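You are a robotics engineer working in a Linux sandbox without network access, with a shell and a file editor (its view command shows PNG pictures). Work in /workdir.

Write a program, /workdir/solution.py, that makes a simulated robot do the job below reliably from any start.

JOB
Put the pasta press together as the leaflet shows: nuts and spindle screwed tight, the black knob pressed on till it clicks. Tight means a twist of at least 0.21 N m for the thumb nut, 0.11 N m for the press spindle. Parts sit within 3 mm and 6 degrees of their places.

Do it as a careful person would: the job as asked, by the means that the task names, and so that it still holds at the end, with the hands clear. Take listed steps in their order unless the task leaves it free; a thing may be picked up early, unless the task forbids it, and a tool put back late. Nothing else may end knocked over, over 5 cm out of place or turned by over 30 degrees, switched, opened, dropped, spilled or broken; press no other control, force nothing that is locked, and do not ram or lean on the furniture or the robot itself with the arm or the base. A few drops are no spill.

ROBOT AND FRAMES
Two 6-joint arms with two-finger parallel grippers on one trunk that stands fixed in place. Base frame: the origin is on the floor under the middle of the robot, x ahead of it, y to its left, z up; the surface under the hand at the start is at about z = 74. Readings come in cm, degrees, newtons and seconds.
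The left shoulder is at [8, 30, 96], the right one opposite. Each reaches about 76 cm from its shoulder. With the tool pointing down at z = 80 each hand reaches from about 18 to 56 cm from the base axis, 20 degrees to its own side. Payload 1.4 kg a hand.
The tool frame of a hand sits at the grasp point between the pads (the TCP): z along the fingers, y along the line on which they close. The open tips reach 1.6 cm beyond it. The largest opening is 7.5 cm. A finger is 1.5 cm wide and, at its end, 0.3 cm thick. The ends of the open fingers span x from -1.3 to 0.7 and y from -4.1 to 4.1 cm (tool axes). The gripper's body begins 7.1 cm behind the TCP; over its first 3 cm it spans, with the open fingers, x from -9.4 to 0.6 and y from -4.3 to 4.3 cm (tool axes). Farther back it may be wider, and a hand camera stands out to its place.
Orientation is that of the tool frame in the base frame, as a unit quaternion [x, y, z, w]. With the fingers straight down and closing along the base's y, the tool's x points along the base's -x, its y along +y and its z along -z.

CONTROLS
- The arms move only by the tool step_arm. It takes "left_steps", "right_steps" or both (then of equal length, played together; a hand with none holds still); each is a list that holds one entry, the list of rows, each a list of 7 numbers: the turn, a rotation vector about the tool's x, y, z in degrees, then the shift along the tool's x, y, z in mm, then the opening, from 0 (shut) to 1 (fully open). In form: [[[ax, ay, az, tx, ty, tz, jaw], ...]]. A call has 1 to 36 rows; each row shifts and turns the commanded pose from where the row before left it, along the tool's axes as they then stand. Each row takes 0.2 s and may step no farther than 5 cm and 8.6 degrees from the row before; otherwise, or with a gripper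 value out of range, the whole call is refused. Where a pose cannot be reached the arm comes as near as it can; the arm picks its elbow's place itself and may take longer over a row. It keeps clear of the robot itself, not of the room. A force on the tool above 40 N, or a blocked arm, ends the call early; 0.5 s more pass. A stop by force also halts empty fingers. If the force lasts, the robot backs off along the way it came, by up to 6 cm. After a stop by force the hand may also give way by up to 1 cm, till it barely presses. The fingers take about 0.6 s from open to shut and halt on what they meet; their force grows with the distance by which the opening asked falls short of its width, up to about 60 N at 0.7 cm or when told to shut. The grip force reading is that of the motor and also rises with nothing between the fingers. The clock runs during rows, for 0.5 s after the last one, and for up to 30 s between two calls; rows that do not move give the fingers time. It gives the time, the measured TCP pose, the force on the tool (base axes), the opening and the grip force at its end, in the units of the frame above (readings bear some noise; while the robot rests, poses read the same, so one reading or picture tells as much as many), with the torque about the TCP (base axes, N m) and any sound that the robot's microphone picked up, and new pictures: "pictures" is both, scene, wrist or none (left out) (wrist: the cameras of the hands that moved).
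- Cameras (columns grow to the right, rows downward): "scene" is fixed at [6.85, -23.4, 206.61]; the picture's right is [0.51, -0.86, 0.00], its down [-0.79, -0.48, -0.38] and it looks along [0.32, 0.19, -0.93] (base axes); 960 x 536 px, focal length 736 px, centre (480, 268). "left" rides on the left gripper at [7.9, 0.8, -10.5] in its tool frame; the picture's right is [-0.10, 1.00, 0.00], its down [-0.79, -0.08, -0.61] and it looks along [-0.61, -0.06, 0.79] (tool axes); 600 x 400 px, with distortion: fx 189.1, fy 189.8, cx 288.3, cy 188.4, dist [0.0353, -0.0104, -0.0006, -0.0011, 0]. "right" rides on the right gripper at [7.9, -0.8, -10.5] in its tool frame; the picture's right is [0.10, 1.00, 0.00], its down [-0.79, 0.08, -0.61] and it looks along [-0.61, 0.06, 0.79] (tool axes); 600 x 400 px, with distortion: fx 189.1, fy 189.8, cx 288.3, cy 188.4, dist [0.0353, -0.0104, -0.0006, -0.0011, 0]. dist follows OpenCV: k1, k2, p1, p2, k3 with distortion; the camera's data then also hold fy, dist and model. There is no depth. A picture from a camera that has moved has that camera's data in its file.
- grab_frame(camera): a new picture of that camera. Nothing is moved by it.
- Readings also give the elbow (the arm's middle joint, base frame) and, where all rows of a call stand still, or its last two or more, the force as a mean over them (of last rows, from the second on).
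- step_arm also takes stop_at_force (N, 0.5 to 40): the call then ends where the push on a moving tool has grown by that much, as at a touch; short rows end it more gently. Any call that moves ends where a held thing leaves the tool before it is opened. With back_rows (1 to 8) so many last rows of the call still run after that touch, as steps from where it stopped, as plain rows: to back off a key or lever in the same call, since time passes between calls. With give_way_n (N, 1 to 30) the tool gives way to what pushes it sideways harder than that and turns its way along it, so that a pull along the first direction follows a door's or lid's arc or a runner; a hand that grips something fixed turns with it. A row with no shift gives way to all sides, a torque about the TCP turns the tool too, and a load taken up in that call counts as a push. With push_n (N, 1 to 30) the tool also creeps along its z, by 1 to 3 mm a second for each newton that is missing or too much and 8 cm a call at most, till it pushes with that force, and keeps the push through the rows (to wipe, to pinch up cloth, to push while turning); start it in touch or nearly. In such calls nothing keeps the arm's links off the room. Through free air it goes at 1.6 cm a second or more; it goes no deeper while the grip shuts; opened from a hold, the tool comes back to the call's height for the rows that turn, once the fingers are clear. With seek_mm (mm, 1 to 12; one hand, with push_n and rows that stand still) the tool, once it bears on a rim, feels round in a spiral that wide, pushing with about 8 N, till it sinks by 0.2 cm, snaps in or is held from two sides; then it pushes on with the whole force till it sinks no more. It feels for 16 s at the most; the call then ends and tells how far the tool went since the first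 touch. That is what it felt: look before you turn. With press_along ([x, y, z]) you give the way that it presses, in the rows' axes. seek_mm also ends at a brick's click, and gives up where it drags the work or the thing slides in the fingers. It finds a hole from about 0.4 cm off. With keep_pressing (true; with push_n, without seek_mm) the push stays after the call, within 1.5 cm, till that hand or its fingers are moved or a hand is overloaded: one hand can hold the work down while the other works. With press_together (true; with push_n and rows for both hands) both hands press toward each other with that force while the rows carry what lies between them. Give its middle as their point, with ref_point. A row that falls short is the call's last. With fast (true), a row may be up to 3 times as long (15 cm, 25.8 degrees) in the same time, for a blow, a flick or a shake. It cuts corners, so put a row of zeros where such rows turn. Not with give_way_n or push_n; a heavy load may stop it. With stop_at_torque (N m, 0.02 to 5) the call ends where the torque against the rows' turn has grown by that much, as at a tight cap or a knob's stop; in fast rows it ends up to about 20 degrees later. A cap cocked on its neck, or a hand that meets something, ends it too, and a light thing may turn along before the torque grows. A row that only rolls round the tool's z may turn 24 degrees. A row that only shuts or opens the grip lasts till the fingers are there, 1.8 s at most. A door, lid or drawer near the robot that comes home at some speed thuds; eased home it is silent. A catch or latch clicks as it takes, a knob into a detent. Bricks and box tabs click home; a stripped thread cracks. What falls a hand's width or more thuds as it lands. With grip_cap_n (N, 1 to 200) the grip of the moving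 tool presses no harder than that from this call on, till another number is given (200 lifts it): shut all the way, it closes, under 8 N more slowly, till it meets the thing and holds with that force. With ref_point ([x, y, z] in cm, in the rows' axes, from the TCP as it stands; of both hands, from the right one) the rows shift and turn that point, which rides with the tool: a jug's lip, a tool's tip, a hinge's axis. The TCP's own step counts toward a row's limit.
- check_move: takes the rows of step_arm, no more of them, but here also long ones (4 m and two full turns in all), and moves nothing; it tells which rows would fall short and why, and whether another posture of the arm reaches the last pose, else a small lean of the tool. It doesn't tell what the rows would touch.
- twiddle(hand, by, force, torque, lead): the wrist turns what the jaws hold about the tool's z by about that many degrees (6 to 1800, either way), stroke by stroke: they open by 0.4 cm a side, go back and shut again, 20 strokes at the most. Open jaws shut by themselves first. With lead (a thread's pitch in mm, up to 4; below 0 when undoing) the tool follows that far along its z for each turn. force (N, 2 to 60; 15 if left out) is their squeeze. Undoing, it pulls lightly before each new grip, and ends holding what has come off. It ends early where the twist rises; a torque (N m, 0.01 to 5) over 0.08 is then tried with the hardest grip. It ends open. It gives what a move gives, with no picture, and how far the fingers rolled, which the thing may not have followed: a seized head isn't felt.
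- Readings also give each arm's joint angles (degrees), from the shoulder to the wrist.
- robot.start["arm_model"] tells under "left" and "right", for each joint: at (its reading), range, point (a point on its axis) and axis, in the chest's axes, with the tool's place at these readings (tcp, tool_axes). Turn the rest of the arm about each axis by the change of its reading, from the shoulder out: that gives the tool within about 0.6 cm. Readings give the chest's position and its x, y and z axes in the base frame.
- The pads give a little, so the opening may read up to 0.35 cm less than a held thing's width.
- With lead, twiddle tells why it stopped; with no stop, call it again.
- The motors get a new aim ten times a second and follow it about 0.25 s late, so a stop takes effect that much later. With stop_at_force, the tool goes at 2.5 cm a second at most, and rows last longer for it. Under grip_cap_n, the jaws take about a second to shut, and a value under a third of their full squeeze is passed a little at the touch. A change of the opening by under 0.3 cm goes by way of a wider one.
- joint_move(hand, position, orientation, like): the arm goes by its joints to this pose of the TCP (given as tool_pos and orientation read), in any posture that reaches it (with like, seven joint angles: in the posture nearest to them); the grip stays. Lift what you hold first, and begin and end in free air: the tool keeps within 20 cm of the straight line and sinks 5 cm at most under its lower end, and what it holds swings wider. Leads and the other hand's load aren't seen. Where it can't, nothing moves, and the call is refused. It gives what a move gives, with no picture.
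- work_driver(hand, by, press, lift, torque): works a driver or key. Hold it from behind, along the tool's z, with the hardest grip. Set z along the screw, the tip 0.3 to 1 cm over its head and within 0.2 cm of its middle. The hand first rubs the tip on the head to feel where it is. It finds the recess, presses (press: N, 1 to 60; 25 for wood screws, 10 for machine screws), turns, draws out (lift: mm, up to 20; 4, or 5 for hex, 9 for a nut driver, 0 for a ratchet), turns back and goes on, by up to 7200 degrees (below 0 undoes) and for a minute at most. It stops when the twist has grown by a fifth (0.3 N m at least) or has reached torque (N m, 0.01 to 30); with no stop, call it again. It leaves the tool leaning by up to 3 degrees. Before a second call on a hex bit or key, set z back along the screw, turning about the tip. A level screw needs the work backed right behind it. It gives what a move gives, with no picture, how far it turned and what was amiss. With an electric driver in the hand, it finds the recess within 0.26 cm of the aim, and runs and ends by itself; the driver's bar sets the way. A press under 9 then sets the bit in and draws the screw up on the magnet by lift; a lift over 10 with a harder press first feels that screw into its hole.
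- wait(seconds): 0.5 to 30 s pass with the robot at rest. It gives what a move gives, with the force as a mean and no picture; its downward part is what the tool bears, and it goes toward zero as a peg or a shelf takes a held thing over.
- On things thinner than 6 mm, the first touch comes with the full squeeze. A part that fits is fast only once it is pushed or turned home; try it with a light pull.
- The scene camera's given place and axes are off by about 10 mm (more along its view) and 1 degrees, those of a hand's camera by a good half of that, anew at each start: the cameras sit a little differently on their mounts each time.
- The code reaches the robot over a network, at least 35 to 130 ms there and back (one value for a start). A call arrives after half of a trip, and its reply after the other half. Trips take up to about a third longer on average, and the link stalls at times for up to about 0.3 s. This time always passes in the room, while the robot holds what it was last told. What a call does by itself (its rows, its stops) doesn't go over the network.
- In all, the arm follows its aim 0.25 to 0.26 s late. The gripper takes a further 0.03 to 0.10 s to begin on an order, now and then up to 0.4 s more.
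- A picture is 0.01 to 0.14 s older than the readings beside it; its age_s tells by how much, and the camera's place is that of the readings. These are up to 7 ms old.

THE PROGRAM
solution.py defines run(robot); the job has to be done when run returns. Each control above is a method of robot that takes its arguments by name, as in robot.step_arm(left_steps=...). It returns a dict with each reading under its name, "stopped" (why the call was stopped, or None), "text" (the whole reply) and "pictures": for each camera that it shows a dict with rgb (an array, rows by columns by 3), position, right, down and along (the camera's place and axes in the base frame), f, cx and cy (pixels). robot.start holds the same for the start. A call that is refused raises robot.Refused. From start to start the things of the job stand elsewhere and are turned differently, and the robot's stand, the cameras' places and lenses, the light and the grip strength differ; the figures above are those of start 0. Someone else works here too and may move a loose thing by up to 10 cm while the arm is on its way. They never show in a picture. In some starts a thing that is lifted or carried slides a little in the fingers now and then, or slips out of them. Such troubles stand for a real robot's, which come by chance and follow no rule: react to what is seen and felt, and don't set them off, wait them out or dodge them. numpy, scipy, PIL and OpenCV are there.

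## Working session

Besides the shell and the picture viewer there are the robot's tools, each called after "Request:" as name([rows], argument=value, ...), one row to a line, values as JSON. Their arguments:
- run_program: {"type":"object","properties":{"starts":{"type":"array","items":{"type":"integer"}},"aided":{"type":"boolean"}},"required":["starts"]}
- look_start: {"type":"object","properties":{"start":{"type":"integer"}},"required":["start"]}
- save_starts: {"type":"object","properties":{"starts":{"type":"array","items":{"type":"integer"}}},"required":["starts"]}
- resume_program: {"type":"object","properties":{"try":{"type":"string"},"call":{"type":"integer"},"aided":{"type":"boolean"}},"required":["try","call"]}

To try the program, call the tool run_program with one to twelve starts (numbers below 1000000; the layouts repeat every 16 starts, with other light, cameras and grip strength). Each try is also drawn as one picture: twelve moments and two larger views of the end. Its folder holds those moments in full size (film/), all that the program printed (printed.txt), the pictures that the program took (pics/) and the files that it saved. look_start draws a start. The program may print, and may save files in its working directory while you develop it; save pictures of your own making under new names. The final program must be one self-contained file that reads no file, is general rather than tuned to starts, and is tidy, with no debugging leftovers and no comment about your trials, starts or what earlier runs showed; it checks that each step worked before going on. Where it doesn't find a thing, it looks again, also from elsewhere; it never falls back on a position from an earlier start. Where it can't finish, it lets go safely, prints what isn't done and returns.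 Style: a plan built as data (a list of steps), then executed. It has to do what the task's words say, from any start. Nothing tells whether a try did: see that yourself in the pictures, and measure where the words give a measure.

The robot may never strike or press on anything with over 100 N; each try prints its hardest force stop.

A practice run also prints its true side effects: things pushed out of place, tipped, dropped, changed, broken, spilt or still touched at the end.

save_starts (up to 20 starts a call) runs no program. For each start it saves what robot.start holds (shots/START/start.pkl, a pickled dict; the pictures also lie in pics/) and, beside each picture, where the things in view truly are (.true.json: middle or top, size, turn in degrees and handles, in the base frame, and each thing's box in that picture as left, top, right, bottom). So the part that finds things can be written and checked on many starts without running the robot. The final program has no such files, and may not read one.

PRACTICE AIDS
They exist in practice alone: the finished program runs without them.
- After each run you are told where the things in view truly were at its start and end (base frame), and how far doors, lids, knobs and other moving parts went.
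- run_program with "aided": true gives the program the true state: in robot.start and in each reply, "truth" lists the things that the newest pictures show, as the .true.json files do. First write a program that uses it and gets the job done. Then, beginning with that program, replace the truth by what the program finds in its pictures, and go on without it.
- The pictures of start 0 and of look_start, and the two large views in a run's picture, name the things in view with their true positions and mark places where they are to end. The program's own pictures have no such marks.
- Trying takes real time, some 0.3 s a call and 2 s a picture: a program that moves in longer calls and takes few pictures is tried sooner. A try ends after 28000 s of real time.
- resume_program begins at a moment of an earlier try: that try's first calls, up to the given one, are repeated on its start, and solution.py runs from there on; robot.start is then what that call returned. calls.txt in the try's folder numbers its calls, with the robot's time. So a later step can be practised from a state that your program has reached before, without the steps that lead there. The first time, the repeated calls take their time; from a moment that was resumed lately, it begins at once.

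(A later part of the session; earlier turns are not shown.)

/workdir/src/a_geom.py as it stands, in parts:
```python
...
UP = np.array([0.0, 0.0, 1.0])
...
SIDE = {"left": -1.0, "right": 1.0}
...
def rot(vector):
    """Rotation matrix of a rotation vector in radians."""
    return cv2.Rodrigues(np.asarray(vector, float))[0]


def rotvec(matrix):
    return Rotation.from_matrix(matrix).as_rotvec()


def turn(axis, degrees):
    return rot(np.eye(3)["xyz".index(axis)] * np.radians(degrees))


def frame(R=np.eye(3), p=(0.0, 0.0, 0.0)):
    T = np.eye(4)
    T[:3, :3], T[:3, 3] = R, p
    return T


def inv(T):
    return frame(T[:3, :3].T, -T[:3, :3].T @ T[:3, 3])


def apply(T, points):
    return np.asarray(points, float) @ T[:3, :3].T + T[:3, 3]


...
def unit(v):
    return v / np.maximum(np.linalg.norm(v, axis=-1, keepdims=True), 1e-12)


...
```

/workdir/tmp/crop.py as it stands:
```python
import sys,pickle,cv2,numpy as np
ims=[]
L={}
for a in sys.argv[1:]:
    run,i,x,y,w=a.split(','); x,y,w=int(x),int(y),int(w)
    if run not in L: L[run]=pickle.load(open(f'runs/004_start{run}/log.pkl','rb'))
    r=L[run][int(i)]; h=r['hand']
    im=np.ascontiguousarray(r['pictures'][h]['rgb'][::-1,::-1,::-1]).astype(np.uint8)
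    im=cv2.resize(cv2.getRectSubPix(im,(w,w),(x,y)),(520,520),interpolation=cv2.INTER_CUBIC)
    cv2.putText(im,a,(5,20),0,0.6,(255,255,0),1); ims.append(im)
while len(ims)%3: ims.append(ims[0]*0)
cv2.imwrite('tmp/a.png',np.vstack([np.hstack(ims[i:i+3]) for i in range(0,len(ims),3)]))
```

View /workdir/tmp/a.png

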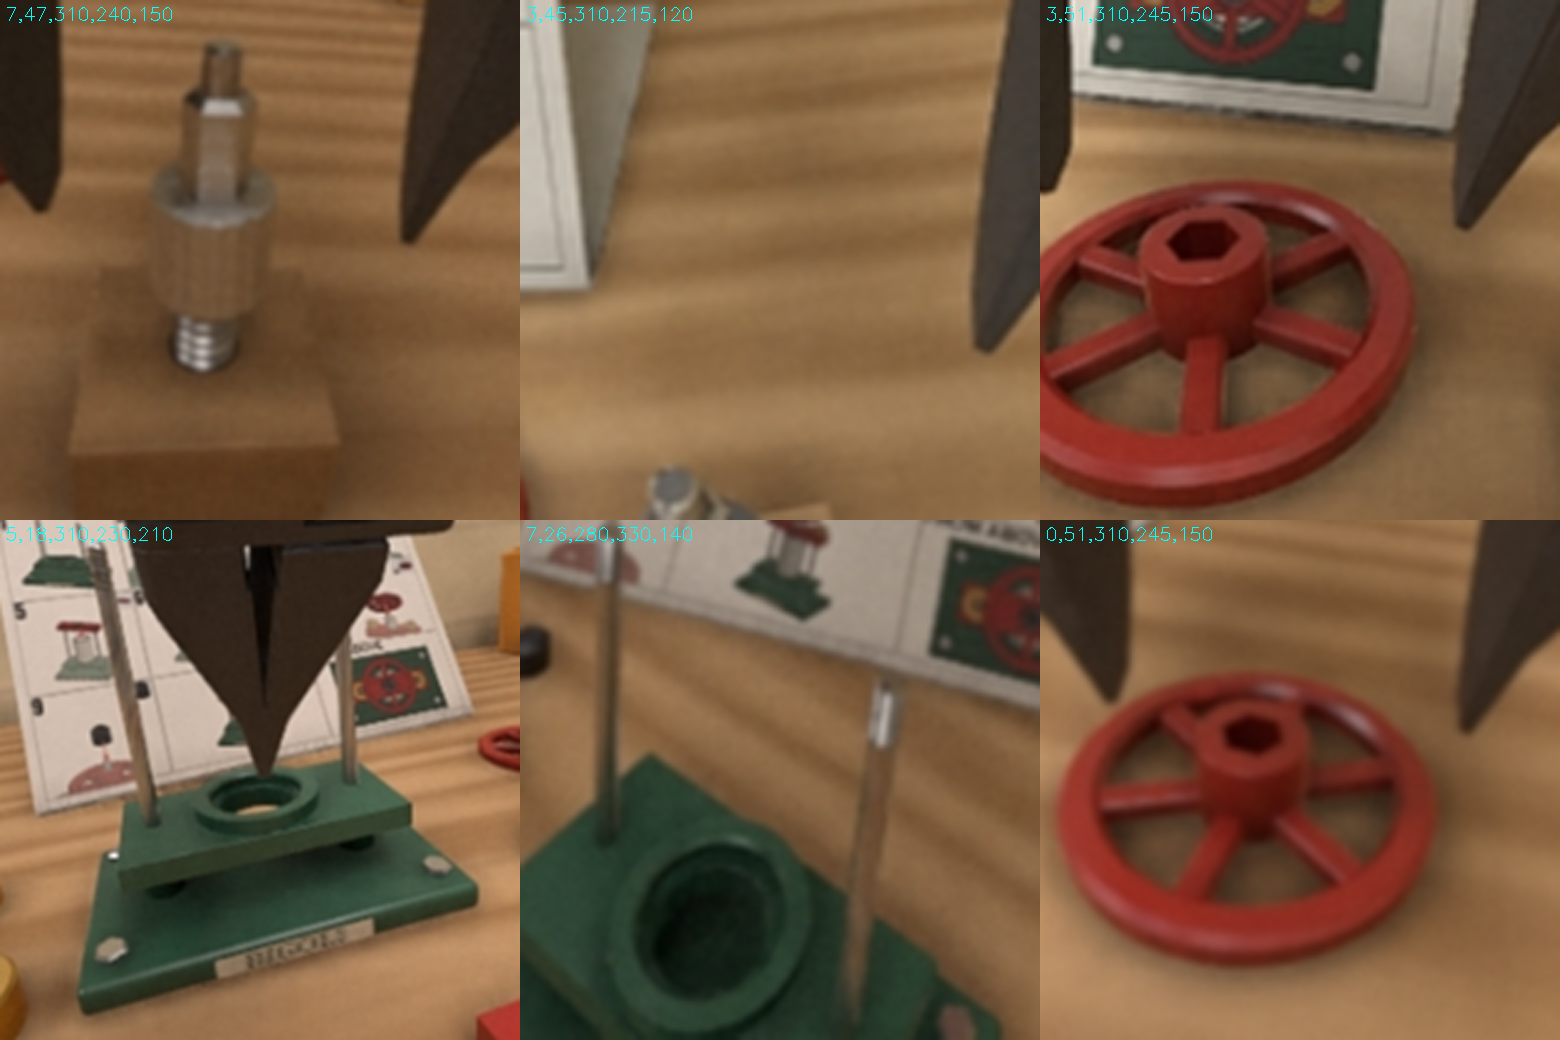

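```bash
cd /workdir && cat > tmp/t2.py <<'EOF'
import sys,pickle; sys.path.insert(0,'src')
from a_geom import *
from scipy.optimize import least_squares
np.set_printoptions(precision=2,suppress=True,linewidth=200)
s=pickle.load(open('shots/3/start.pkl','rb'))['pictures']['scene']
R0=np.c_[s['right'],s['down'],s['along']];p0=s['position']
px=lambda a:(np.array(a,float))/4.5+[390,240]
known=[((484,912),(44.1,11.9,76)),((733,955),(35.8,13.3,78.2)),((105,762),(58.2,10.8,75.6)),((935,543),(50.3,-18.9,75.6)),((987,438),(53.6,-27.6,76.3)),((1254,543),(41.7,-23.8,76.2)),((1274,145),(48.5,-38,85.8)),((226,1003),(45.4,19.6,76.1))]
def proj(x,P):
    R=R0@rot(x[:3]);c=(np.array(P,float)-p0-x[3:6])@R;return c[...,:2]/c[...,2:]*s['f']+[480,268]
def res(x):
    bx,by,yaw,a,b,z1,z2,A,B,z0,d,zt,zr=x[6:]
    T=frame(turn('z',yaw),(bx,by,74))
    pts=[((650,655),(-a,b,z2)),((456,597),(a,b,z2)),((738,479),(a,-b,z2)),((918,523),(-a,-b,z2)),((650,693),(-a,b,z1)),((456,632),(a,b,z1)),((660,828),(-A,B,z0)),((351,725),(A,B,z0)),((1010,640),(-A,-B,z0)),((660,868),(-A,B,0)),((586,606),(0,d,z2)),((590,160),(0,d,zt)),((796,511),(0,-d,z2)),((805,100),(0,-d,zt)),((700,537),(0,0,zr))]
    r=[proj(x,P)-px(u) for u,P in known]+[proj(x,apply(T,P))-px(u) for u,P in pts]
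    return np.r_[np.ravel(r),x[:3]*30,x[3:6]*.3]
o=least_squares(res,np.r_[np.zeros(6),50,-5,0,3.5,7,4,5,5.5,9,1.2,5,18,6]);print(o.x,np.abs(o.fun).max())
# spindle heights
x=o.x
for v in (145,172,235,312,362):
    z=least_squares(lambda z:proj(x,(48.5,-38,z[0]))[1]-px((0,v))[1],[80]).x;print(v,z)
print('cm per zoomed px at spindle',np.linalg.norm(np.array([48.5,-38,82])-p0)/s['f']/4.5*.96,'base',np.linalg.norm(np.array([50,-5,80])-p0)/s['f']/4.5*.98)
EOF
python3 tmp/t2.py; python3 tmp/crop.py 5,18,490,320,200 5,18,120,300,240 7,3,300,150,320 7,16,300,150,320 7,36,300,150,320 5,5,540,110,130
```

```text
[-0.01 -0.01 -0.   -0.24 -0.88  0.57 50.19 -5.31  0.05  3.35  6.83  3.73  4.84  5.38  8.97  1.09  5.22 17.64  5.51] 0.9486071655031765
145 [85.75]
172 [84.76]
235 [82.44]
312 [79.58]
362 [77.71]
cm per zoomed px at spindle 0.03574064111175083 base 0.028713500105753537
```

View /workdir/tmp/a.png

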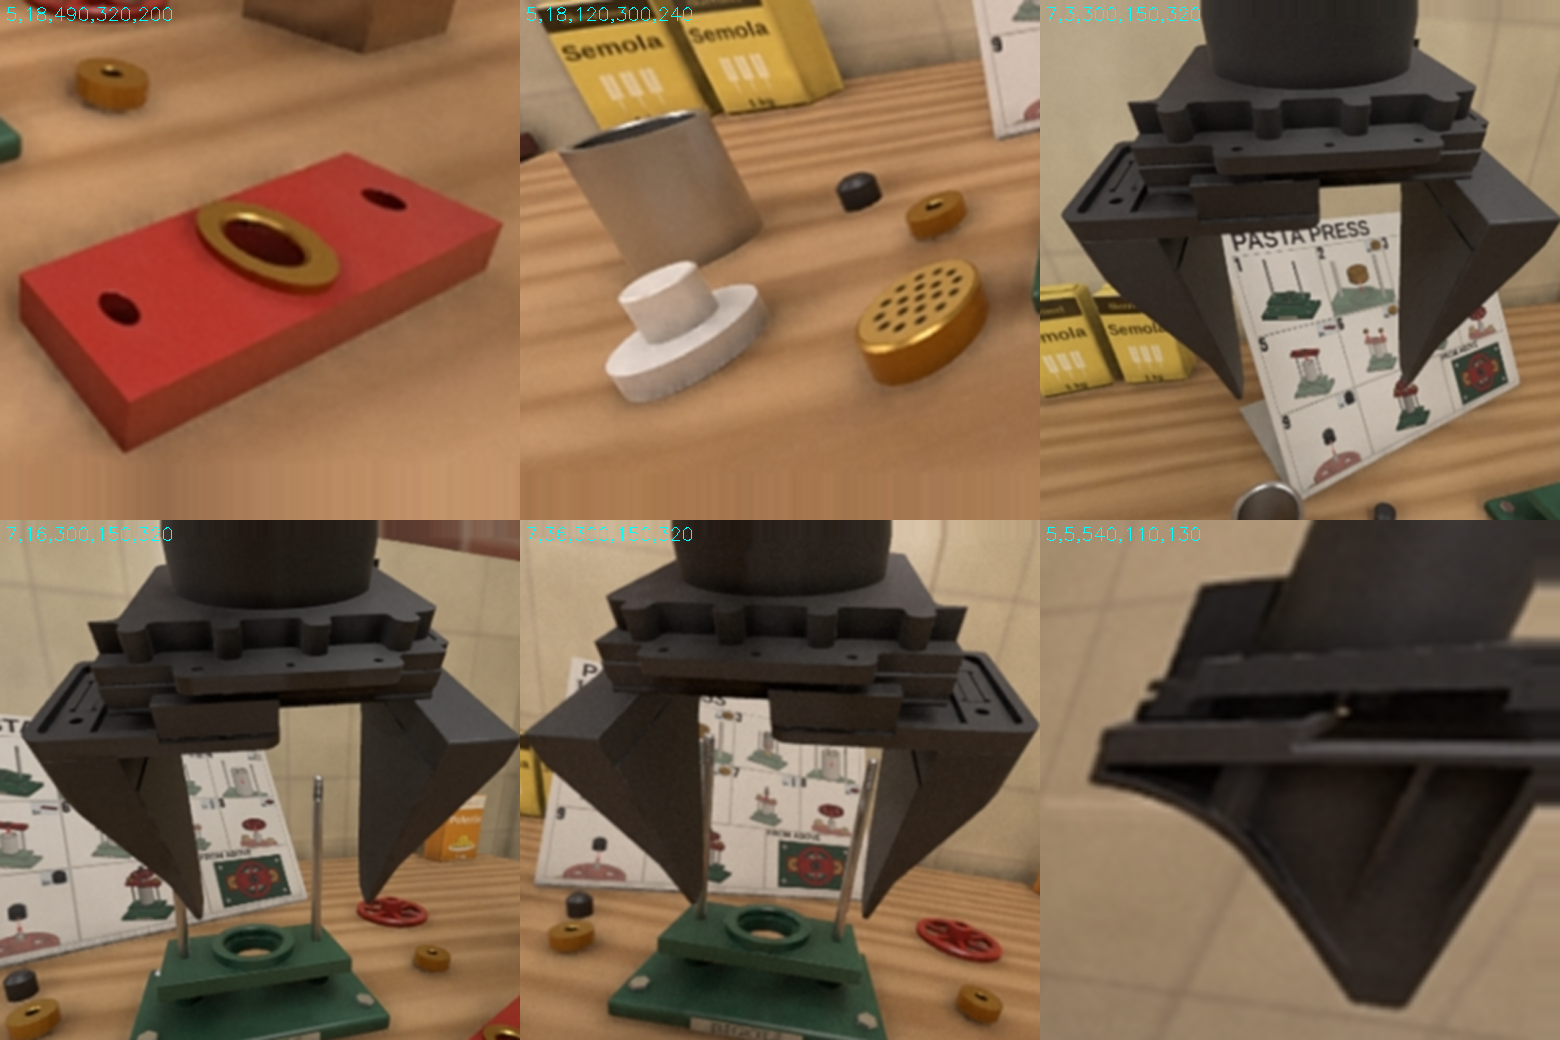

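```bash
cd /workdir && cat > tmp/t3.py <<'EOF'
import sys,pickle,cv2,numpy as np
log=pickle.load(open('runs/004_start5/log.pkl','rb'))
ims=[r['pictures']['left']['rgb'].astype(np.float32) for r in log if r['hand']=='left' and 'left' in r['pictures'] and r['left_opening']>7.4]
m=np.mean(ims,0)[...,::-1]
print([(r['left_opening']) for r in log[15:20]])
def z(m,x0,y0,w,h,k):
    c=cv2.resize(m[y0:y0+h,x0:x0+w],None,fx=k,fy=k,interpolation=cv2.INTER_CUBIC)
    c=(255*np.clip(c/200,0,1)**0.6).astype(np.uint8)
    for x in range(x0,x0+w):
        if x%20==0: cv2.line(c,(int((x-x0+.5)*k),0),(int((x-x0+.5)*k),h*k),(255,255,0),1); cv2.putText(c,str(x),(int((x-x0+.5)*k),12),0,0.4,(0,0,255))
    for y in range(y0,y0+h):
        if y%20==0: cv2.line(c,(0,int((y-y0+.5)*k)),(w*k,int((y-y0+.5)*k)),(255,255,0),1); cv2.putText(c,str(y),(0,int((y-y0+.5)*k)),0,0.4,(0,0,255))
    return c
cv2.imwrite('tmp/a.png',z(m,145,155,310,215,5))
EOF
python3 tmp/t3.py
```

```text
[7.5, 7.5, 3.8, 0.0, 7.5]
```

View /workdir/tmp/a.png

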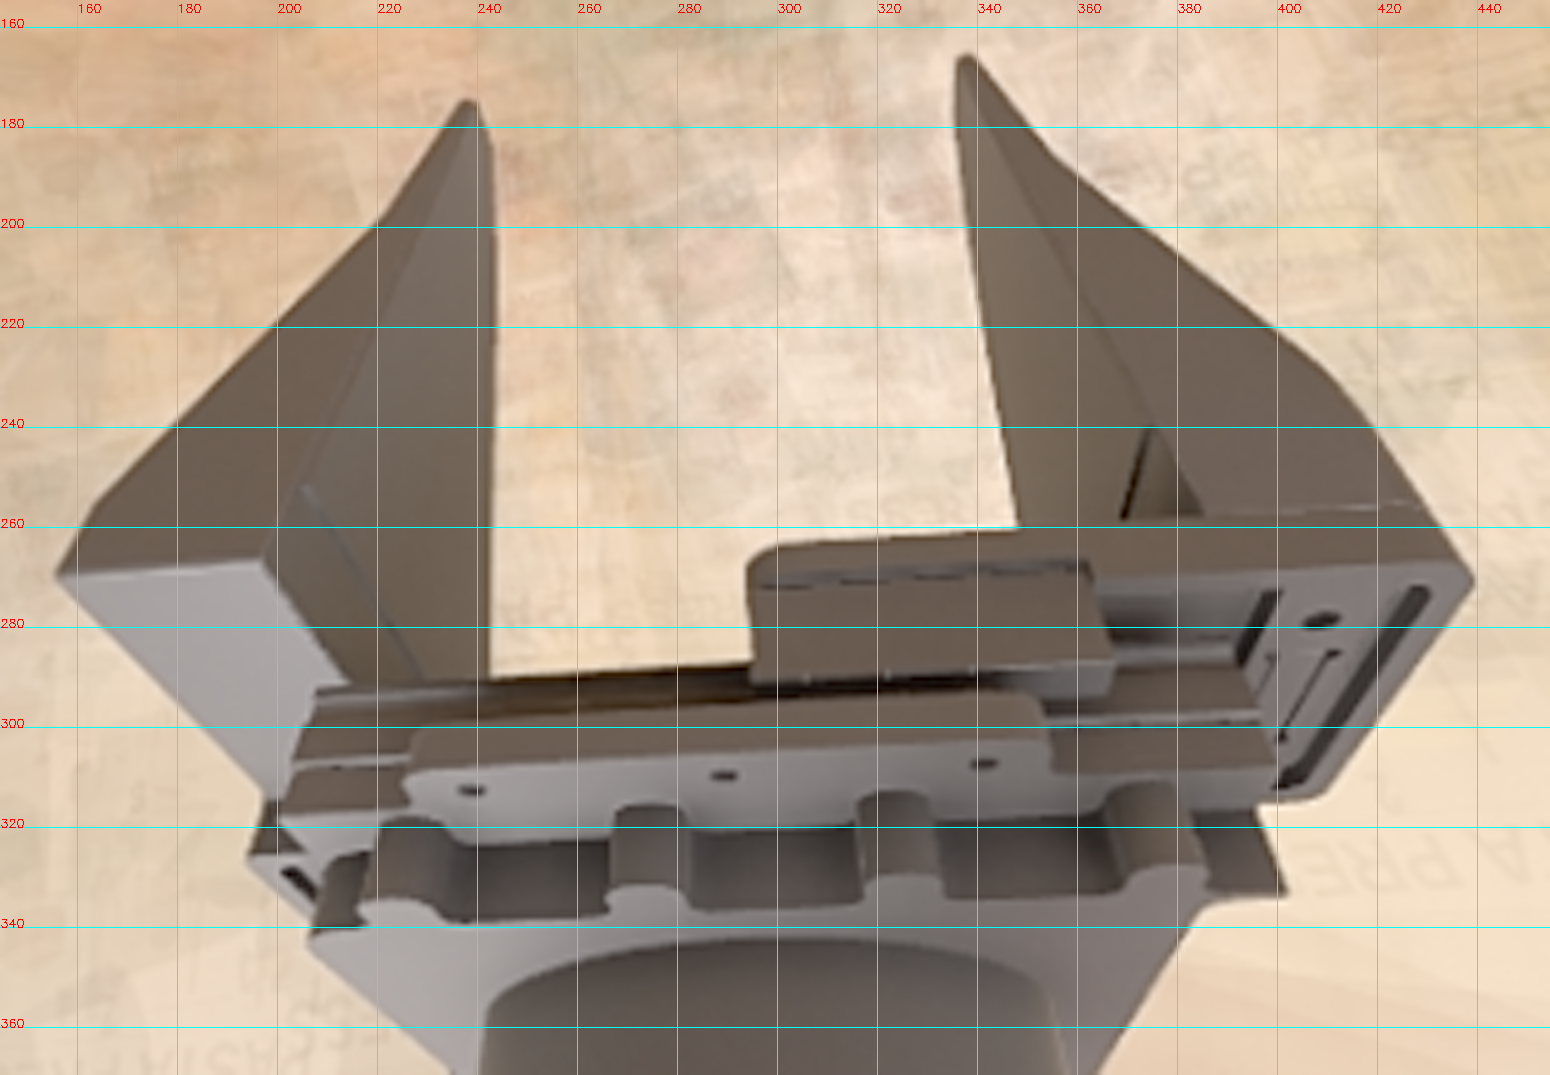

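```bash
cd /workdir && cat > src/b_shapes.py <<'EOF'
from a_geom import *  # build:drop
from scipy.spatial import ConvexHull

ROOM, GREEN, RED, BRASS, WHITE, BLACK, STEEL, RIM, HOLLOW, BLOCK, HIDDEN = range(11)


class Lathe:
    """A solid of revolution. Its profile of (radius, height) runs up the outside."""

    def __init__(self, profile, paint, at=(0.0, 0.0)):
        self.profile = np.array(profile, float)
        self.paint = np.broadcast_to(paint, len(profile) - 1)
        self.at = np.array([at[0], at[1], 0.0])
        low, high = self.profile[:, 1].min(), self.profile[:, 1].max()
        self.centre = self.at + UP * (low + high) / 2
        self.radius = np.hypot(self.profile[:, 0].max(), (high - low) / 2)

    def faces(self):
        return zip(self.profile[:-1], self.profile[1:], self.paint)

    def hit(self, eye, rays):
        """Distance along each ray to the solid, and the paint that is met."""
        o = eye - self.at
        best, paint = np.full(len(rays), np.inf), np.zeros(len(rays), int)
        with np.errstate(all="ignore"):
            for (r0, z0), (r1, z1), colour in self.faces():
                if z0 == z1:
                    t = (z0 - o[2]) / rays[:, 2]
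                    r = np.hypot(o[0] + t * rays[:, 0], o[1] + t * rays[:, 1])
                    found = [(t, (r - r0) * (r - r1) <= 0)]
                else:
                    slope = (r1 - r0) / (z1 - z0)
                    e, k = r0 + slope * (o[2] - z0), slope * rays[:, 2]
                    a = rays[:, 0] ** 2 + rays[:, 1] ** 2 - k * k
                    b = rays[:, :2] @ o[:2] - e * k
                    root = np.sqrt(b * b - a * (o[:2] @ o[:2] - e * e))
                    found = [(t, (o[2] + t * rays[:, 2] - z0) * (o[2] + t * rays[:, 2] - z1) <= 0)
                             for t in ((-b - root) / a, (-b + root) / a)]
                for t, inside in found:
                    nearer = inside & (t > 0) & (t < best)
                    best[nearer], paint[nearer] = t[nearer], colour
        return best, paint

    def edges(self, eye, step):
        """Points on the rims and on the outline seen from the eye, with their tangents."""
        o = eye - self.at
        for r, z in self.profile:
            if r > 0:
                a = np.linspace(0, 2 * np.pi, max(8, int(2 * np.pi * r / step)), endpoint=False)
                c, s = np.cos(a), np.sin(a)
                yield self.at + np.c_[r * c, r * s, z + 0 * a], np.c_[-s, c, 0 * a]
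        for (r0, z0), (r1, z1), _ in self.faces():
            if z1 > z0:
                c = (r0 + (r1 - r0) * (o[2] - z0) / (z1 - z0)) / max(np.hypot(o[0], o[1]), 1e-6)
                for a in np.arctan2(o[1], o[0]) + np.array([-1, 1]) * np.arccos(c) if abs(c) < 1 else ():
                    out = np.array([np.cos(a), np.sin(a), 0.0])
                    yield along(self.at + r0 * out + z0 * UP, self.at + r1 * out + z1 * UP, step)

    def distance(self, points):
        """Distance of points from the solid, below zero inside it."""
        d = points - self.at
        q = np.c_[np.hypot(d[:, 0], d[:, 1]), d[:, 2]]
        best, inside = np.full(len(q), np.inf), np.zeros(len(q), bool)
        for a, b in zip(self.profile, np.roll(self.profile, -1, 0)):
            if a[0] > 0 or b[0] > 0:
                t = np.clip((q - a) @ (b - a) / max((b - a) @ (b - a), 1e-9), 0, 1)
                best = np.minimum(best, np.linalg.norm(q - a - t[:, None] * (b - a), axis=1))
            if a[1] != b[1]:
                t = (q[:, 1] - a[1]) / (b[1] - a[1])
                inside ^= ((a[1] > q[:, 1]) != (b[1] > q[:, 1])) & (q[:, 0] < a[0] + t * (b[0] - a[0]))
        return np.where(inside, -best, best)


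class Hull:
    """A convex solid, given by its corners."""

    def __init__(self, corners, paint):
        self.corners, self.paint = np.array(corners, float), paint
        hull = ConvexHull(self.corners)
        self.planes = np.unique(hull.equations.round(6), axis=0)
        self.lines = [sorted(set(hull.simplices[i]) & set(hull.simplices[j]))
                      for i, others in enumerate(hull.neighbors) for j in others
                      if i < j and hull.equations[i, :3] @ hull.equations[j, :3] < 0.999]
        self.centre = (self.corners.min(0) + self.corners.max(0)) / 2
        self.radius = np.linalg.norm(self.corners - self.centre, axis=1).max()

    def hit(self, eye, rays):
        rate = rays @ self.planes[:, :3].T
        t = -(self.planes[:, :3] @ eye + self.planes[:, 3]) / np.where(rate == 0, 1e-12, rate)
        enter = np.where(rate < 0, t, -np.inf).max(1)
        leave = np.where(rate >= 0, t, np.inf).min(1)
        return np.where((enter < leave) & (enter > 0), enter, np.inf), np.full(len(rays), self.paint)

    def edges(self, eye, step):
        for i, j in self.lines if self.paint != HIDDEN else ():
            yield along(self.corners[i], self.corners[j], step)

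    def distance(self, points):
        return (points @ self.planes[:, :3].T + self.planes[:, 3]).max(1)


def along(a, b, step):
    n = max(1, int(np.linalg.norm(b - a) / step))
    return a + np.outer((np.arange(n) + 0.5) / n, b - a), np.tile(unit(b - a), (n, 1))


def box(x, y, z, paint, yaw=0.0):
    return Hull(np.array([(a, b, c) for a in x for b in y for c in z]) @ turn("z", yaw).T, paint)


def rod(radius, low, high, paint, at=(0.0, 0.0)):
    return Lathe([(0, low), (radius, low), (radius, high), (0, high)], paint, at)


def cast(bodies, eye, rays):
    """What each ray meets first among bodies, given as (solids, pose): distance, paint, body."""
    depth, paint, owner = np.full(len(rays), np.inf), np.zeros(len(rays), int), np.full(len(rays), -1)
    for index, (solids, pose) in enumerate(bodies):
        o, d = apply(inv(pose), eye), rays @ pose[:3, :3]
        for solid in solids:
            to = solid.centre - o
            near = np.flatnonzero(to @ to - np.maximum(d @ to, 0) ** 2 < solid.radius ** 2)
            if len(near):
                t, colour = solid.hit(o, d[near])
                first = t < depth[near]
                depth[near[first]], paint[near[first]], owner[near[first]] = t[first], colour[first], index
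    return depth, paint, owner
EOF
cat > src/c_models.py <<'EOF'
from b_shapes import *  # build:drop

POST_Y = 5.2
SHAPES = {
    "base": [box((-5.4, 5.4), (-9.0, 9.0), (0, 1.1), GREEN),
             box((-3.35, 3.35), (-6.8, 6.8), (3.7, 4.8), GREEN),
             Lathe([(3.0, 4.8), (3.0, 5.5), (2.4, 5.5), (2.4, 4.81), (0, 4.81)], GREEN)]
            + [solid for y in (-POST_Y, POST_Y) for solid in
               (rod(1.0, 1.1, 3.7, GREEN, (0, y)), rod(0.4, 4.8, 17.6, STEEL, (0, y)))],
    "die": [Lathe([(0, 0), (2.1, 0), (2.3, 0.2), (2.3, 1.8), (2.1, 2.0), (0, 2.0)], BRASS)],
    "barrel": [Lathe([(2.4, 0), (2.8, 0), (2.8, 8.5), (2.4, 8.5), (2.4, 0)], [STEEL, STEEL, RIM, HOLLOW])],
    "piston": [Lathe([(0, 0), (2.3, 0), (2.3, 1.6), (1.1, 1.6), (1.1, 4.2), (0, 4.2)], WHITE)],
    "yoke": [box((-1.8, 1.8), (-6.9, 6.9), (0, 1.9), RED),
             Lathe([(1.5, 1.9), (1.5, 2.2), (0.95, 2.2), (0.95, 1.91), (0, 1.91)], [BRASS, BRASS, HOLLOW, HOLLOW])]
            + [Lathe([(0.5, 1.905), (0, 1.905)], HOLLOW, (0, y)) for y in (-POST_Y, POST_Y)],
    "nut": [Lathe([(0, 0), (1.5, 0), (1.5, 1.6), (0.5, 1.6), (0, 1.6)], [BRASS, BRASS, BRASS, HOLLOW])],
    "spindle": [Lathe([(0, 0), (0.7, 0), (0.7, 4.8), (1.4, 4.8), (1.4, 7.6), (0.7, 7.6), (0.7, 9.9),
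                       (0.35, 9.9), (0.35, 11.0), (0, 11.0)], STEEL)],
    "stand": [box((-3, 3), (-3, 3), (0, 3.7), BLOCK)],
    "wheel": [Lathe([(3.8, 0), (4.7, 0), (4.7, 0.9), (3.8, 0.9), (3.8, 0)], RED),
              Lathe([(0, 0), (1.35, 0), (1.35, 2.3), (0.7, 2.3), (0, 2.3)], [RED, RED, RED, HOLLOW])]
             + [box((-3.9, 3.9), (-0.35, 0.35), (0.1, 0.8), RED, a) for a in (0, 60, 120)],
    "knob": [Lathe([(0, 0), (1.1, 0), (1.1, 1.6), (0.65, 2.1), (0, 2.1)], BLACK)],
}
EOF
cat > tmp/t4.py <<'EOF'
import sys,pickle; sys.path.insert(0,'src')
from a_geom import *
np.set_printoptions(precision=3,suppress=True,linewidth=200)
log=pickle.load(open('runs/004_start5/log.pkl','rb'))
for h in SIDE:
    M=[]
    for r in log:
        if r['hand']==h and h in r['pictures']:
            c=r['pictures'][h];T=frame(Rotation.from_quat(r[h+'_orientation']).as_matrix(), r[h+'_tool_pos'])
            M.append(inv(T)@frame(np.c_[c['right'],c['down'],c['along']],c['position']))
    print(np.mean(M,0)[:3],np.std(M,0).max(0), np.degrees(rotvec(np.mean(M,0)[:3,:3])))
    if h=='left': C=np.mean(M,0)
K=np.array([[189.1,0,288.3],[0,189.8,188.4],[0,0,1]]);D=np.array([0.0353,-0.0104,-0.0006,-0.0011,0])
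def ray(u):
    x=cv2.undistortPoints(np.array([[u]],float),K,D)[0,0];return C[:3,:3]@[x[0],x[1],1]
def on(u,ax,v):
    d=ray(u);return C[:3,3]+d*(v-C[ax,3])/d[ax]
for a,b in [((239.5,174.5),(336.5,165.5)),((243,184),(335.3,177)),((243.3,267),(348,260)),((197,266),(382,254))]:
    d1,d2=ray(a),ray(b); d1/=np.hypot(d1[0],d1[2]); d2/=np.hypot(d2[0],d2[2]); t=7.5/(d2[1]-d1[1]); print(C[:3,3]+t*d1,C[:3,3]+t*d2)
for u in [(236,175),(221.5,198),(163,256),(155.5,269.5),(340,166.5),(355,186),(411,230),(439.5,271),(294,265),(294,290),(208,292),(193,326),(402,333)]: print(u,on(u,0,0.3))
EOF
python3 tmp/t4.py
```

```text
[[ -0.097  -0.786  -0.61    7.883]
 [  0.995  -0.077  -0.059   0.784]
 [ -0.001  -0.613   0.79  -10.444]] [0.001 0.001 0.001 0.022] [-28.557 -31.38   91.732]
[[  0.099  -0.786  -0.61    7.861]
 [  0.995   0.078   0.061  -0.803]
 [ -0.     -0.613   0.79  -10.485]] [0.001 0.001 0.001 0.026] [-30.639 -27.737  81.024]
[ 0.066 -3.79   1.915] [0.125 3.71  1.952]
[-0.969 -3.798  2.067] [-0.995  3.702  2.049]
[-4.688 -3.704 -3.018] [-4.646  3.796 -2.947]
[ 0.894 -3.685 -6.142] [ 0.923  3.815 -6.094]
(236, 175) [ 0.3   -3.915  1.515]
(221.5, 198) [ 0.3   -4.291 -1.095]
(163, 256) [ 0.3   -5.975 -5.139]
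(155.5, 269.5) [ 0.3   -5.951 -5.813]
(340, 166.5) [0.3   3.862 1.495]
(355, 186) [ 0.3    4.277 -0.917]
(411, 230) [ 0.3    5.85  -4.539]
(439.5, 271) [ 0.3    5.902 -6.535]
(294, 265) [ 0.3    0.298 -6.007]
(294, 290) [ 0.3    0.273 -7.028]
(208, 292) [ 0.3   -3.158 -6.93 ]
(193, 326) [ 0.3   -3.301 -8.045]
(402, 333) [ 0.3    3.63  -8.439]
```

```bash
cd /workdir && cat >> src/c_models.py <<'EOF'

# A finger in three levels, tip first: tool z, x of its two edges, thickness.
FINGER_LEVELS = [(1.9, 0.1, -1.0, 0.15), (-1.0, 0.4, -3.2, 0.53), (-4.4, 0.72, -5.7, 1.9)]


def finger(side):
    rings = [[(x, side * y, z) for x in (near, far) for y in (0, thick)] for z, near, far, thick in FINGER_LEVELS]
    return [Hull(rings[0] + rings[1], BLACK), Hull(rings[1] + rings[2], BLACK),
            Hull([(x, side * y, z) for z, xs in ((-4.4, (0.9, -5.8)), (-7.6, (1.3, -9.4)))
                  for x in xs for y in (-0.1, 2.4)], HIDDEN)]


FINGERS = {side: finger(side) for side in (-1, 1)}
PALM = [box((-9.6, 1.2), (-4.6, 4.6), (-10.0, -5.9), HIDDEN), box((-8.5, -0.4), (-3.9, 3.9), (-22.0, -10.0), HIDDEN)]
BOOM = [box((-1.0, 11.0), (-2.4, 2.4), (-14.5, -9.3), HIDDEN)]
EOF
cat > src/d_picture.py <<'EOF'
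from c_models import *  # build:drop

TABLE_Z = 74.0
WOOD_RGB = np.array([175.0, 130.0, 85.0])


def ramp(value, low, high):
    return np.clip((value - low) / (high - low), 0.0, 1.0)


class Picture:
    """A camera picture with its lens, its given pose and a colour score for each paint."""

    def __init__(self, data):
        self.rgb = np.asarray(data["rgb"], np.float32)
        self.focal = np.array([data["f"], data.get("fy", data["f"])], float)
        self.middle = np.array([data["cx"], data["cy"]], float) - 0.5
        self.dist = np.asarray(data["dist"] if data.get("dist") is not None else np.zeros(5), float)
        axes = Rotation.from_matrix(np.c_[data["right"], data["down"], data["along"]]).as_matrix()
        self.given = frame(axes, data["position"])
        self.size = np.array(self.rgb.shape[1::-1])
        self.score = None

    def project(self, points):
        x, y = (points[:, :2] / np.maximum(points[:, 2:], 1e-3)).T
        k1, k2, p1, p2, k3 = self.dist
        r2 = np.minimum(x * x + y * y, 5.0)
        radial = 1 + r2 * (k1 + r2 * (k2 + r2 * k3))
        x, y = np.clip(x, -9, 9), np.clip(y, -9, 9)
        return np.c_[x * radial + 2 * p1 * x * y + p2 * (r2 + 2 * x * x),
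                     y * radial + 2 * p2 * x * y + p1 * (r2 + 2 * y * y)] * self.focal + self.middle

    def rays(self, pixels):
        flat = ((np.asarray(pixels, float) - self.middle) / self.focal).reshape(-1, 1, 2)
        flat = cv2.undistortPoints(flat, np.eye(3), self.dist).reshape(-1, 2)
        return unit(np.c_[flat, np.ones(len(flat))])

    def shows(self, pixels, margin=0.0):
        return ((pixels >= margin) & (pixels <= self.size - 1 - margin)).all(-1)

    def grade(self, camera):
        """Balance the colours on the wooden table top and score every pixel for each paint."""
        spots = np.array([(x, y, TABLE_Z) for x in np.arange(25, 70, 1.5) for y in np.arange(-50, 42, 1.5)])
        pixels = self.project(apply(inv(camera), spots))
        colours = sample(self.rgb, pixels[self.shows(pixels)][None])[0] if self.shows(pixels).any() else np.zeros((0, 3))
        colours = colours[(colours[:, 0] > 1.12 * colours[:, 1]) & (colours[:, 1] > 1.15 * colours[:, 2])]
        colours = colours[colours[:, 1] > 60]
        if len(colours) > 30:
            self.rgb = self.rgb * (WOOD_RGB / np.median(colours, 0)).astype(np.float32)
        r, g, b = np.moveaxis(np.log(cv2.GaussianBlur(self.rgb, (0, 0), 0.6) + 8.0), 2, 0)
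        u, v = r - g, g - b
        level = np.exp(np.maximum(r, g))
        self.score = np.zeros(self.rgb.shape[:2] + (HIDDEN + 1,), np.float32)
        self.score[..., GREEN] = ramp(-u, 0.02, 0.2) * ramp(level, 170, 140)
        self.score[..., RED] = ramp(u - v, 0.2, 0.45) * ramp(u, 0.4, 0.6)
        self.score[..., BRASS] = ramp(v, 0.52, 0.68) * ramp(v - u, 0.0, 0.15)
        self.score[..., WHITE] = ramp(u + v, 0.45, 0.3) * ramp(level, 105, 135)
        self.score[..., BLACK] = ramp(level, 105, 80) * ramp(u + v, 0.7, 0.5) * ramp(u, -0.2, -0.05)
        self.score[..., HOLLOW] = ramp(level, 130, 80)


def sample(image, pixels):
    pixels = np.asarray(pixels, np.float32)
    return cv2.remap(image, pixels[..., 0], pixels[..., 1], cv2.INTER_LINEAR, borderMode=cv2.BORDER_REPLICATE)


class Outline:
    """Visible points on the borders between paints, as a camera should see them."""

    def __init__(self, picture, camera, bodies, wanted):
        eye, to_camera = camera[:3, 3], inv(camera)
        parts = [(np.zeros(0, int), np.zeros((0, 3)), np.zeros((0, 3)), np.zeros((0, 3)), np.zeros(0, int))]
        for index in wanted:
            solids, pose = bodies[index]
            o, T = apply(inv(pose), eye), to_camera @ pose
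            for k, solid in enumerate(solids):
                step = 2.0 * max(np.linalg.norm(solid.centre - o), 8.0) / picture.focal[0]
                for points, tangents in solid.edges(o, step):
                    parts.append((np.full(len(points), index), points, apply(T, points), tangents @ T[:3, :3].T, np.full(len(points), k)))
        self.body, self.local, self.seen, tangents, self.solid = (np.concatenate(column) for column in zip(*parts))
        self.pixel = picture.project(self.seen)
        self.normal = unit(picture.project(self.seen + 0.01 * tangents) - self.pixel)[:, ::-1] * [1, -1]
        self.keep((self.seen[:, 2] > 2.0) & picture.shows(self.pixel, 4))
        self.inner = self.outer = np.zeros(len(self.body), int)
        self.clear = np.zeros(len(self.body), bool)
        if not len(self.body):
            return
        offsets = np.array([-2.6, -1.2, -0.15, 0.15, 1.2, 2.6])
        rays = picture.rays(self.pixel + offsets[:, None, None] * self.normal) @ camera[:3, :3].T
        depth, paint, owner = (a.reshape(len(offsets), -1) for a in cast(bodies, eye, rays))
        distance = np.linalg.norm(self.seen, axis=1)
        flip = np.where(owner[2] == owner[3], np.abs(depth[3] - distance) < np.abs(depth[2] - distance),
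                        owner[3] == self.body)
        self.normal[flip] *= -1
        depth, paint, owner = (np.where(flip, a[::-1], a) for a in (depth, paint, owner))
        self.inner, self.outer = paint[2], paint[3]
        self.clear = (paint[0] == paint[2]) & (paint[5] == paint[3])
        self.keep((owner[2] == self.body) & (np.abs(depth[2] - distance) < 0.03 * distance)
                  & (depth[3] > 0.985 * distance) & (paint[2] != paint[3]) & (paint[1] == paint[2])
                  & (paint[4] == paint[3]) & (paint != HIDDEN).all(0))

    def keep(self, which):
        for name, value in vars(self).items():
            setattr(self, name, value[which])

    def match(self, picture, spread):
        """For each point, how far along its normal the picture has that border, and how plainly."""
        reach = np.ceil(min(3 * spread.max(), 24.0)) + 4
        s = np.arange(-reach, reach + 0.25, 0.5)
        line = self.pixel[:, None] + s[:, None] * self.normal[:, None]
        across = self.normal[:, None, ::-1] * [1, -1]
        colour = sum(sample(picture.rgb, line + k * across) for k in (-0.8, 0, 0.8)) / 3
        cell = np.clip(np.rint(line).astype(int), 0, picture.size - 1)
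        first, second = (picture.score[cell[..., 1], cell[..., 0], paint[:, None]] for paint in (self.inner, self.outer))
        before, after = (lambda a: a[:, :-8]), (lambda a: a[:, 8:])
        jump = after(colour) - before(colour)
        slope = cv2.sepFilter2D(colour, -1, np.array([-1, -2, -1.7, 0, 1.7, 2, 1]) / 8.7, np.ones(1))[:, 4:-4]
        strength = np.maximum((slope * unit(jump)).sum(2), 0)
        fit = np.maximum(before(first) - after(first), after(second) - before(second))
        plain = ~np.isin(self.inner, SCORED) & ~np.isin(self.outer, SCORED)
        fit = np.where(plain[:, None], 0.5, fit)
        quality = np.maximum(fit, 0) * strength / (strength + 6.0)
        peak = np.zeros(strength.shape, bool)
        peak[:, 1:-1] = (strength[:, 1:-1] >= strength[:, :-2]) & (strength[:, 1:-1] > strength[:, 2:])
        s = s[4:-4]
        merit = peak * quality * np.sqrt(strength) * np.exp(-0.25 * (s / spread[:, None]) ** 2) * (np.abs(s) <= 3 * spread[:, None])
        rows, at = np.arange(len(merit)), np.clip(merit.argmax(1), 1, len(s) - 2)
        a, b, c = ((slope[rows, at + k] * unit(jump[rows, at])).sum(1) for k in (-1, 0, 1))
        offset = s[at] + 0.5 * np.clip(0.5 * (a - c) / np.minimum(a - 2 * b + c, -1e-6), -1, 1)
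        return offset, np.where(merit[rows, at] > 0, quality[rows, at], 0.0)

    def leverage(self, picture):
        """Pixels along the normal for a turn and a shift of each point in the camera's frame."""
        pull = np.stack([((picture.project(self.seen + 1e-3 * axis) - self.pixel) * self.normal).sum(1)
                         for axis in np.eye(3)], 1) / 1e-3
        return np.c_[np.cross(self.seen, pull), pull]


SCORED = (GREEN, RED, BRASS, WHITE, BLACK, HOLLOW)


def twist(v):
    return frame(rot(v[:3]), v[3:])


def untwist(T):
    return np.r_[cv2.Rodrigues(np.ascontiguousarray(T[:3, :3]))[0].ravel(), T[:3, 3]]
EOF
cat > tmp/dev.py <<'EOF'
import sys,pickle,time; sys.path.insert(0,'/workdir/src')
from d_picture import *
np.set_printoptions(precision=2,suppress=True,linewidth=220)
NAMES={'pasta die':'die','press barrel':'barrel','press piston':'piston','press yoke':'yoke','hand wheel':'wheel','thumb nut':'nut','press spindle':'spindle','spindle knob':'knob'}
def reading(r,h): return frame(Rotation.from_quat(r[h+'_orientation']).as_matrix(), r[h+'_tool_pos'])
def truth_bodies(log):
    th={}
    for r in log:
        for t in r.get('truth',[]):
            if t['name'] in NAMES: th[(NAMES[t['name']],*t['centre'][:2])]=frame(turn('z',t['yaw']+90),(*t['centre'][:2],t['foot_top_z'][0]))
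    out=[(k[0],v) for k,v in th.items()]
    out+=[('stand',frame(np.eye(3),(*v[:2,3],74))) for k,v in out if k=='spindle']
    return out
def draw(pic,o,off=None,q=None,k=3,flip=True):
    im=cv2.resize(np.clip(pic.rgb,0,255).astype(np.uint8)[...,::-1],None,fx=k,fy=k,interpolation=cv2.INTER_CUBIC).copy()
    for i,p in enumerate(o.pixel):
        c=(0,255,0) if q is None or (q[i]>0.2 and abs(off[i])<1) else (255,255,0) if q[i]>0.2 else (255,0,255)
        cv2.circle(im,tuple(int(v) for v in ((p+.5)*k-.5)*16),12,c,-1,cv2.LINE_AA,4)
    return im[::-1,::-1] if flip else im
def adj(T):
    R,p=T[:3,:3],T[:3,3]; A=np.zeros((6,6));A[:3,:3]=A[3:,3:]=R;A[3:,:3]=np.cross(p,R.T).T;return A
EOF
cat > tmp/t5.py <<'EOF'
from dev import *
log=pickle.load(open('runs/004_start5/log.pkl','rb'))
tb=truth_bodies(log)+[('base',frame(np.eye(3),(50.2,-5.3,74)))]
ims=[]
for i in (16,31):
    r=log[i];h=r['hand'];pic=Picture(r['pictures'][h]);T=reading(r,h);pic.grade(pic.given)
    bodies=[(SHAPES[n],P) for n,P in tb]+[(FINGERS[s],T@frame(p=(0,s*r[h+'_opening']/2,0))) for s in (-1,1)]+[(PALM,T)]
    t=time.time();o=Outline(pic,pic.given,bodies,range(len(bodies)));print(time.time()-t,len(o.body))
    t=time.time();off,q=o.match(pic,np.full(len(o.body),6.));print(time.time()-t)
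    ims.append(draw(pic,o,off,q,k=1.5))
cv2.imwrite('tmp/a.png',np.hstack(ims))
EOF
PYTHONPATH=tmp python3 tmp/t5.py
```

```text
Traceback (most recent call last):
  File "/workdir/tmp/t5.py", line 1, in <module>
    from dev import *
  File "/workdir/tmp/dev.py", line 2, in <module>
    from d_picture import *
  File "/workdir/src/d_picture.py", line 1, in <module>
    from c_models import *  # build:drop
    ^^^^^^^^^^^^^^^^^^^^^^
  File "/workdir/src/c_models.py", line 1, in <module>
    from b_shapes import *  # build:drop
    ^^^^^^^^^^^^^^^^^^^^^^
  File "/workdir/src/b_shapes.py", line 1, in <module>
    from a_geom import *  # build:drop
    ^^^^^^^^^^^^^^^^^^^^
  File "/workdir/src/a_geom.py", line 2, in <module>
    import cv2
ModuleNotFoundError: No module named 'cv2'
```

View /workdir/tmp/a.png

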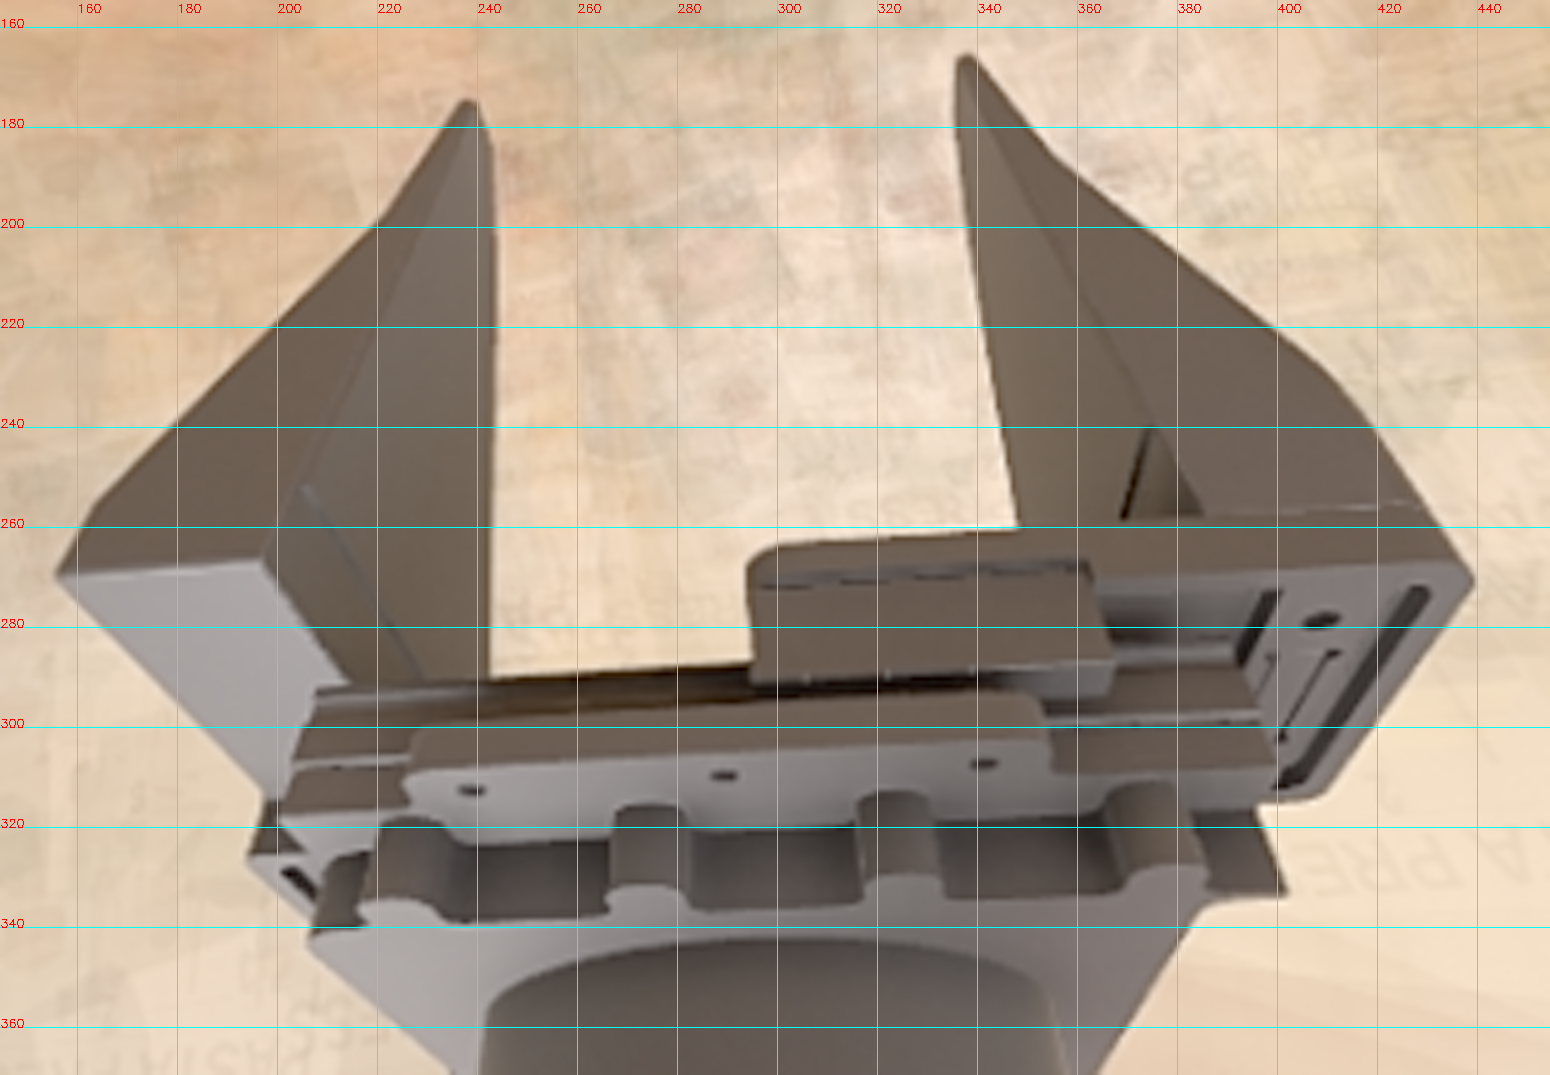

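```bash
cd /workdir && rm tmp/a.png; python3 tmp/t5.py
```

```text
0.028571128845214844 1276
0.021099328994750977
0.027227163314819336 1028
0.015523195266723633
```

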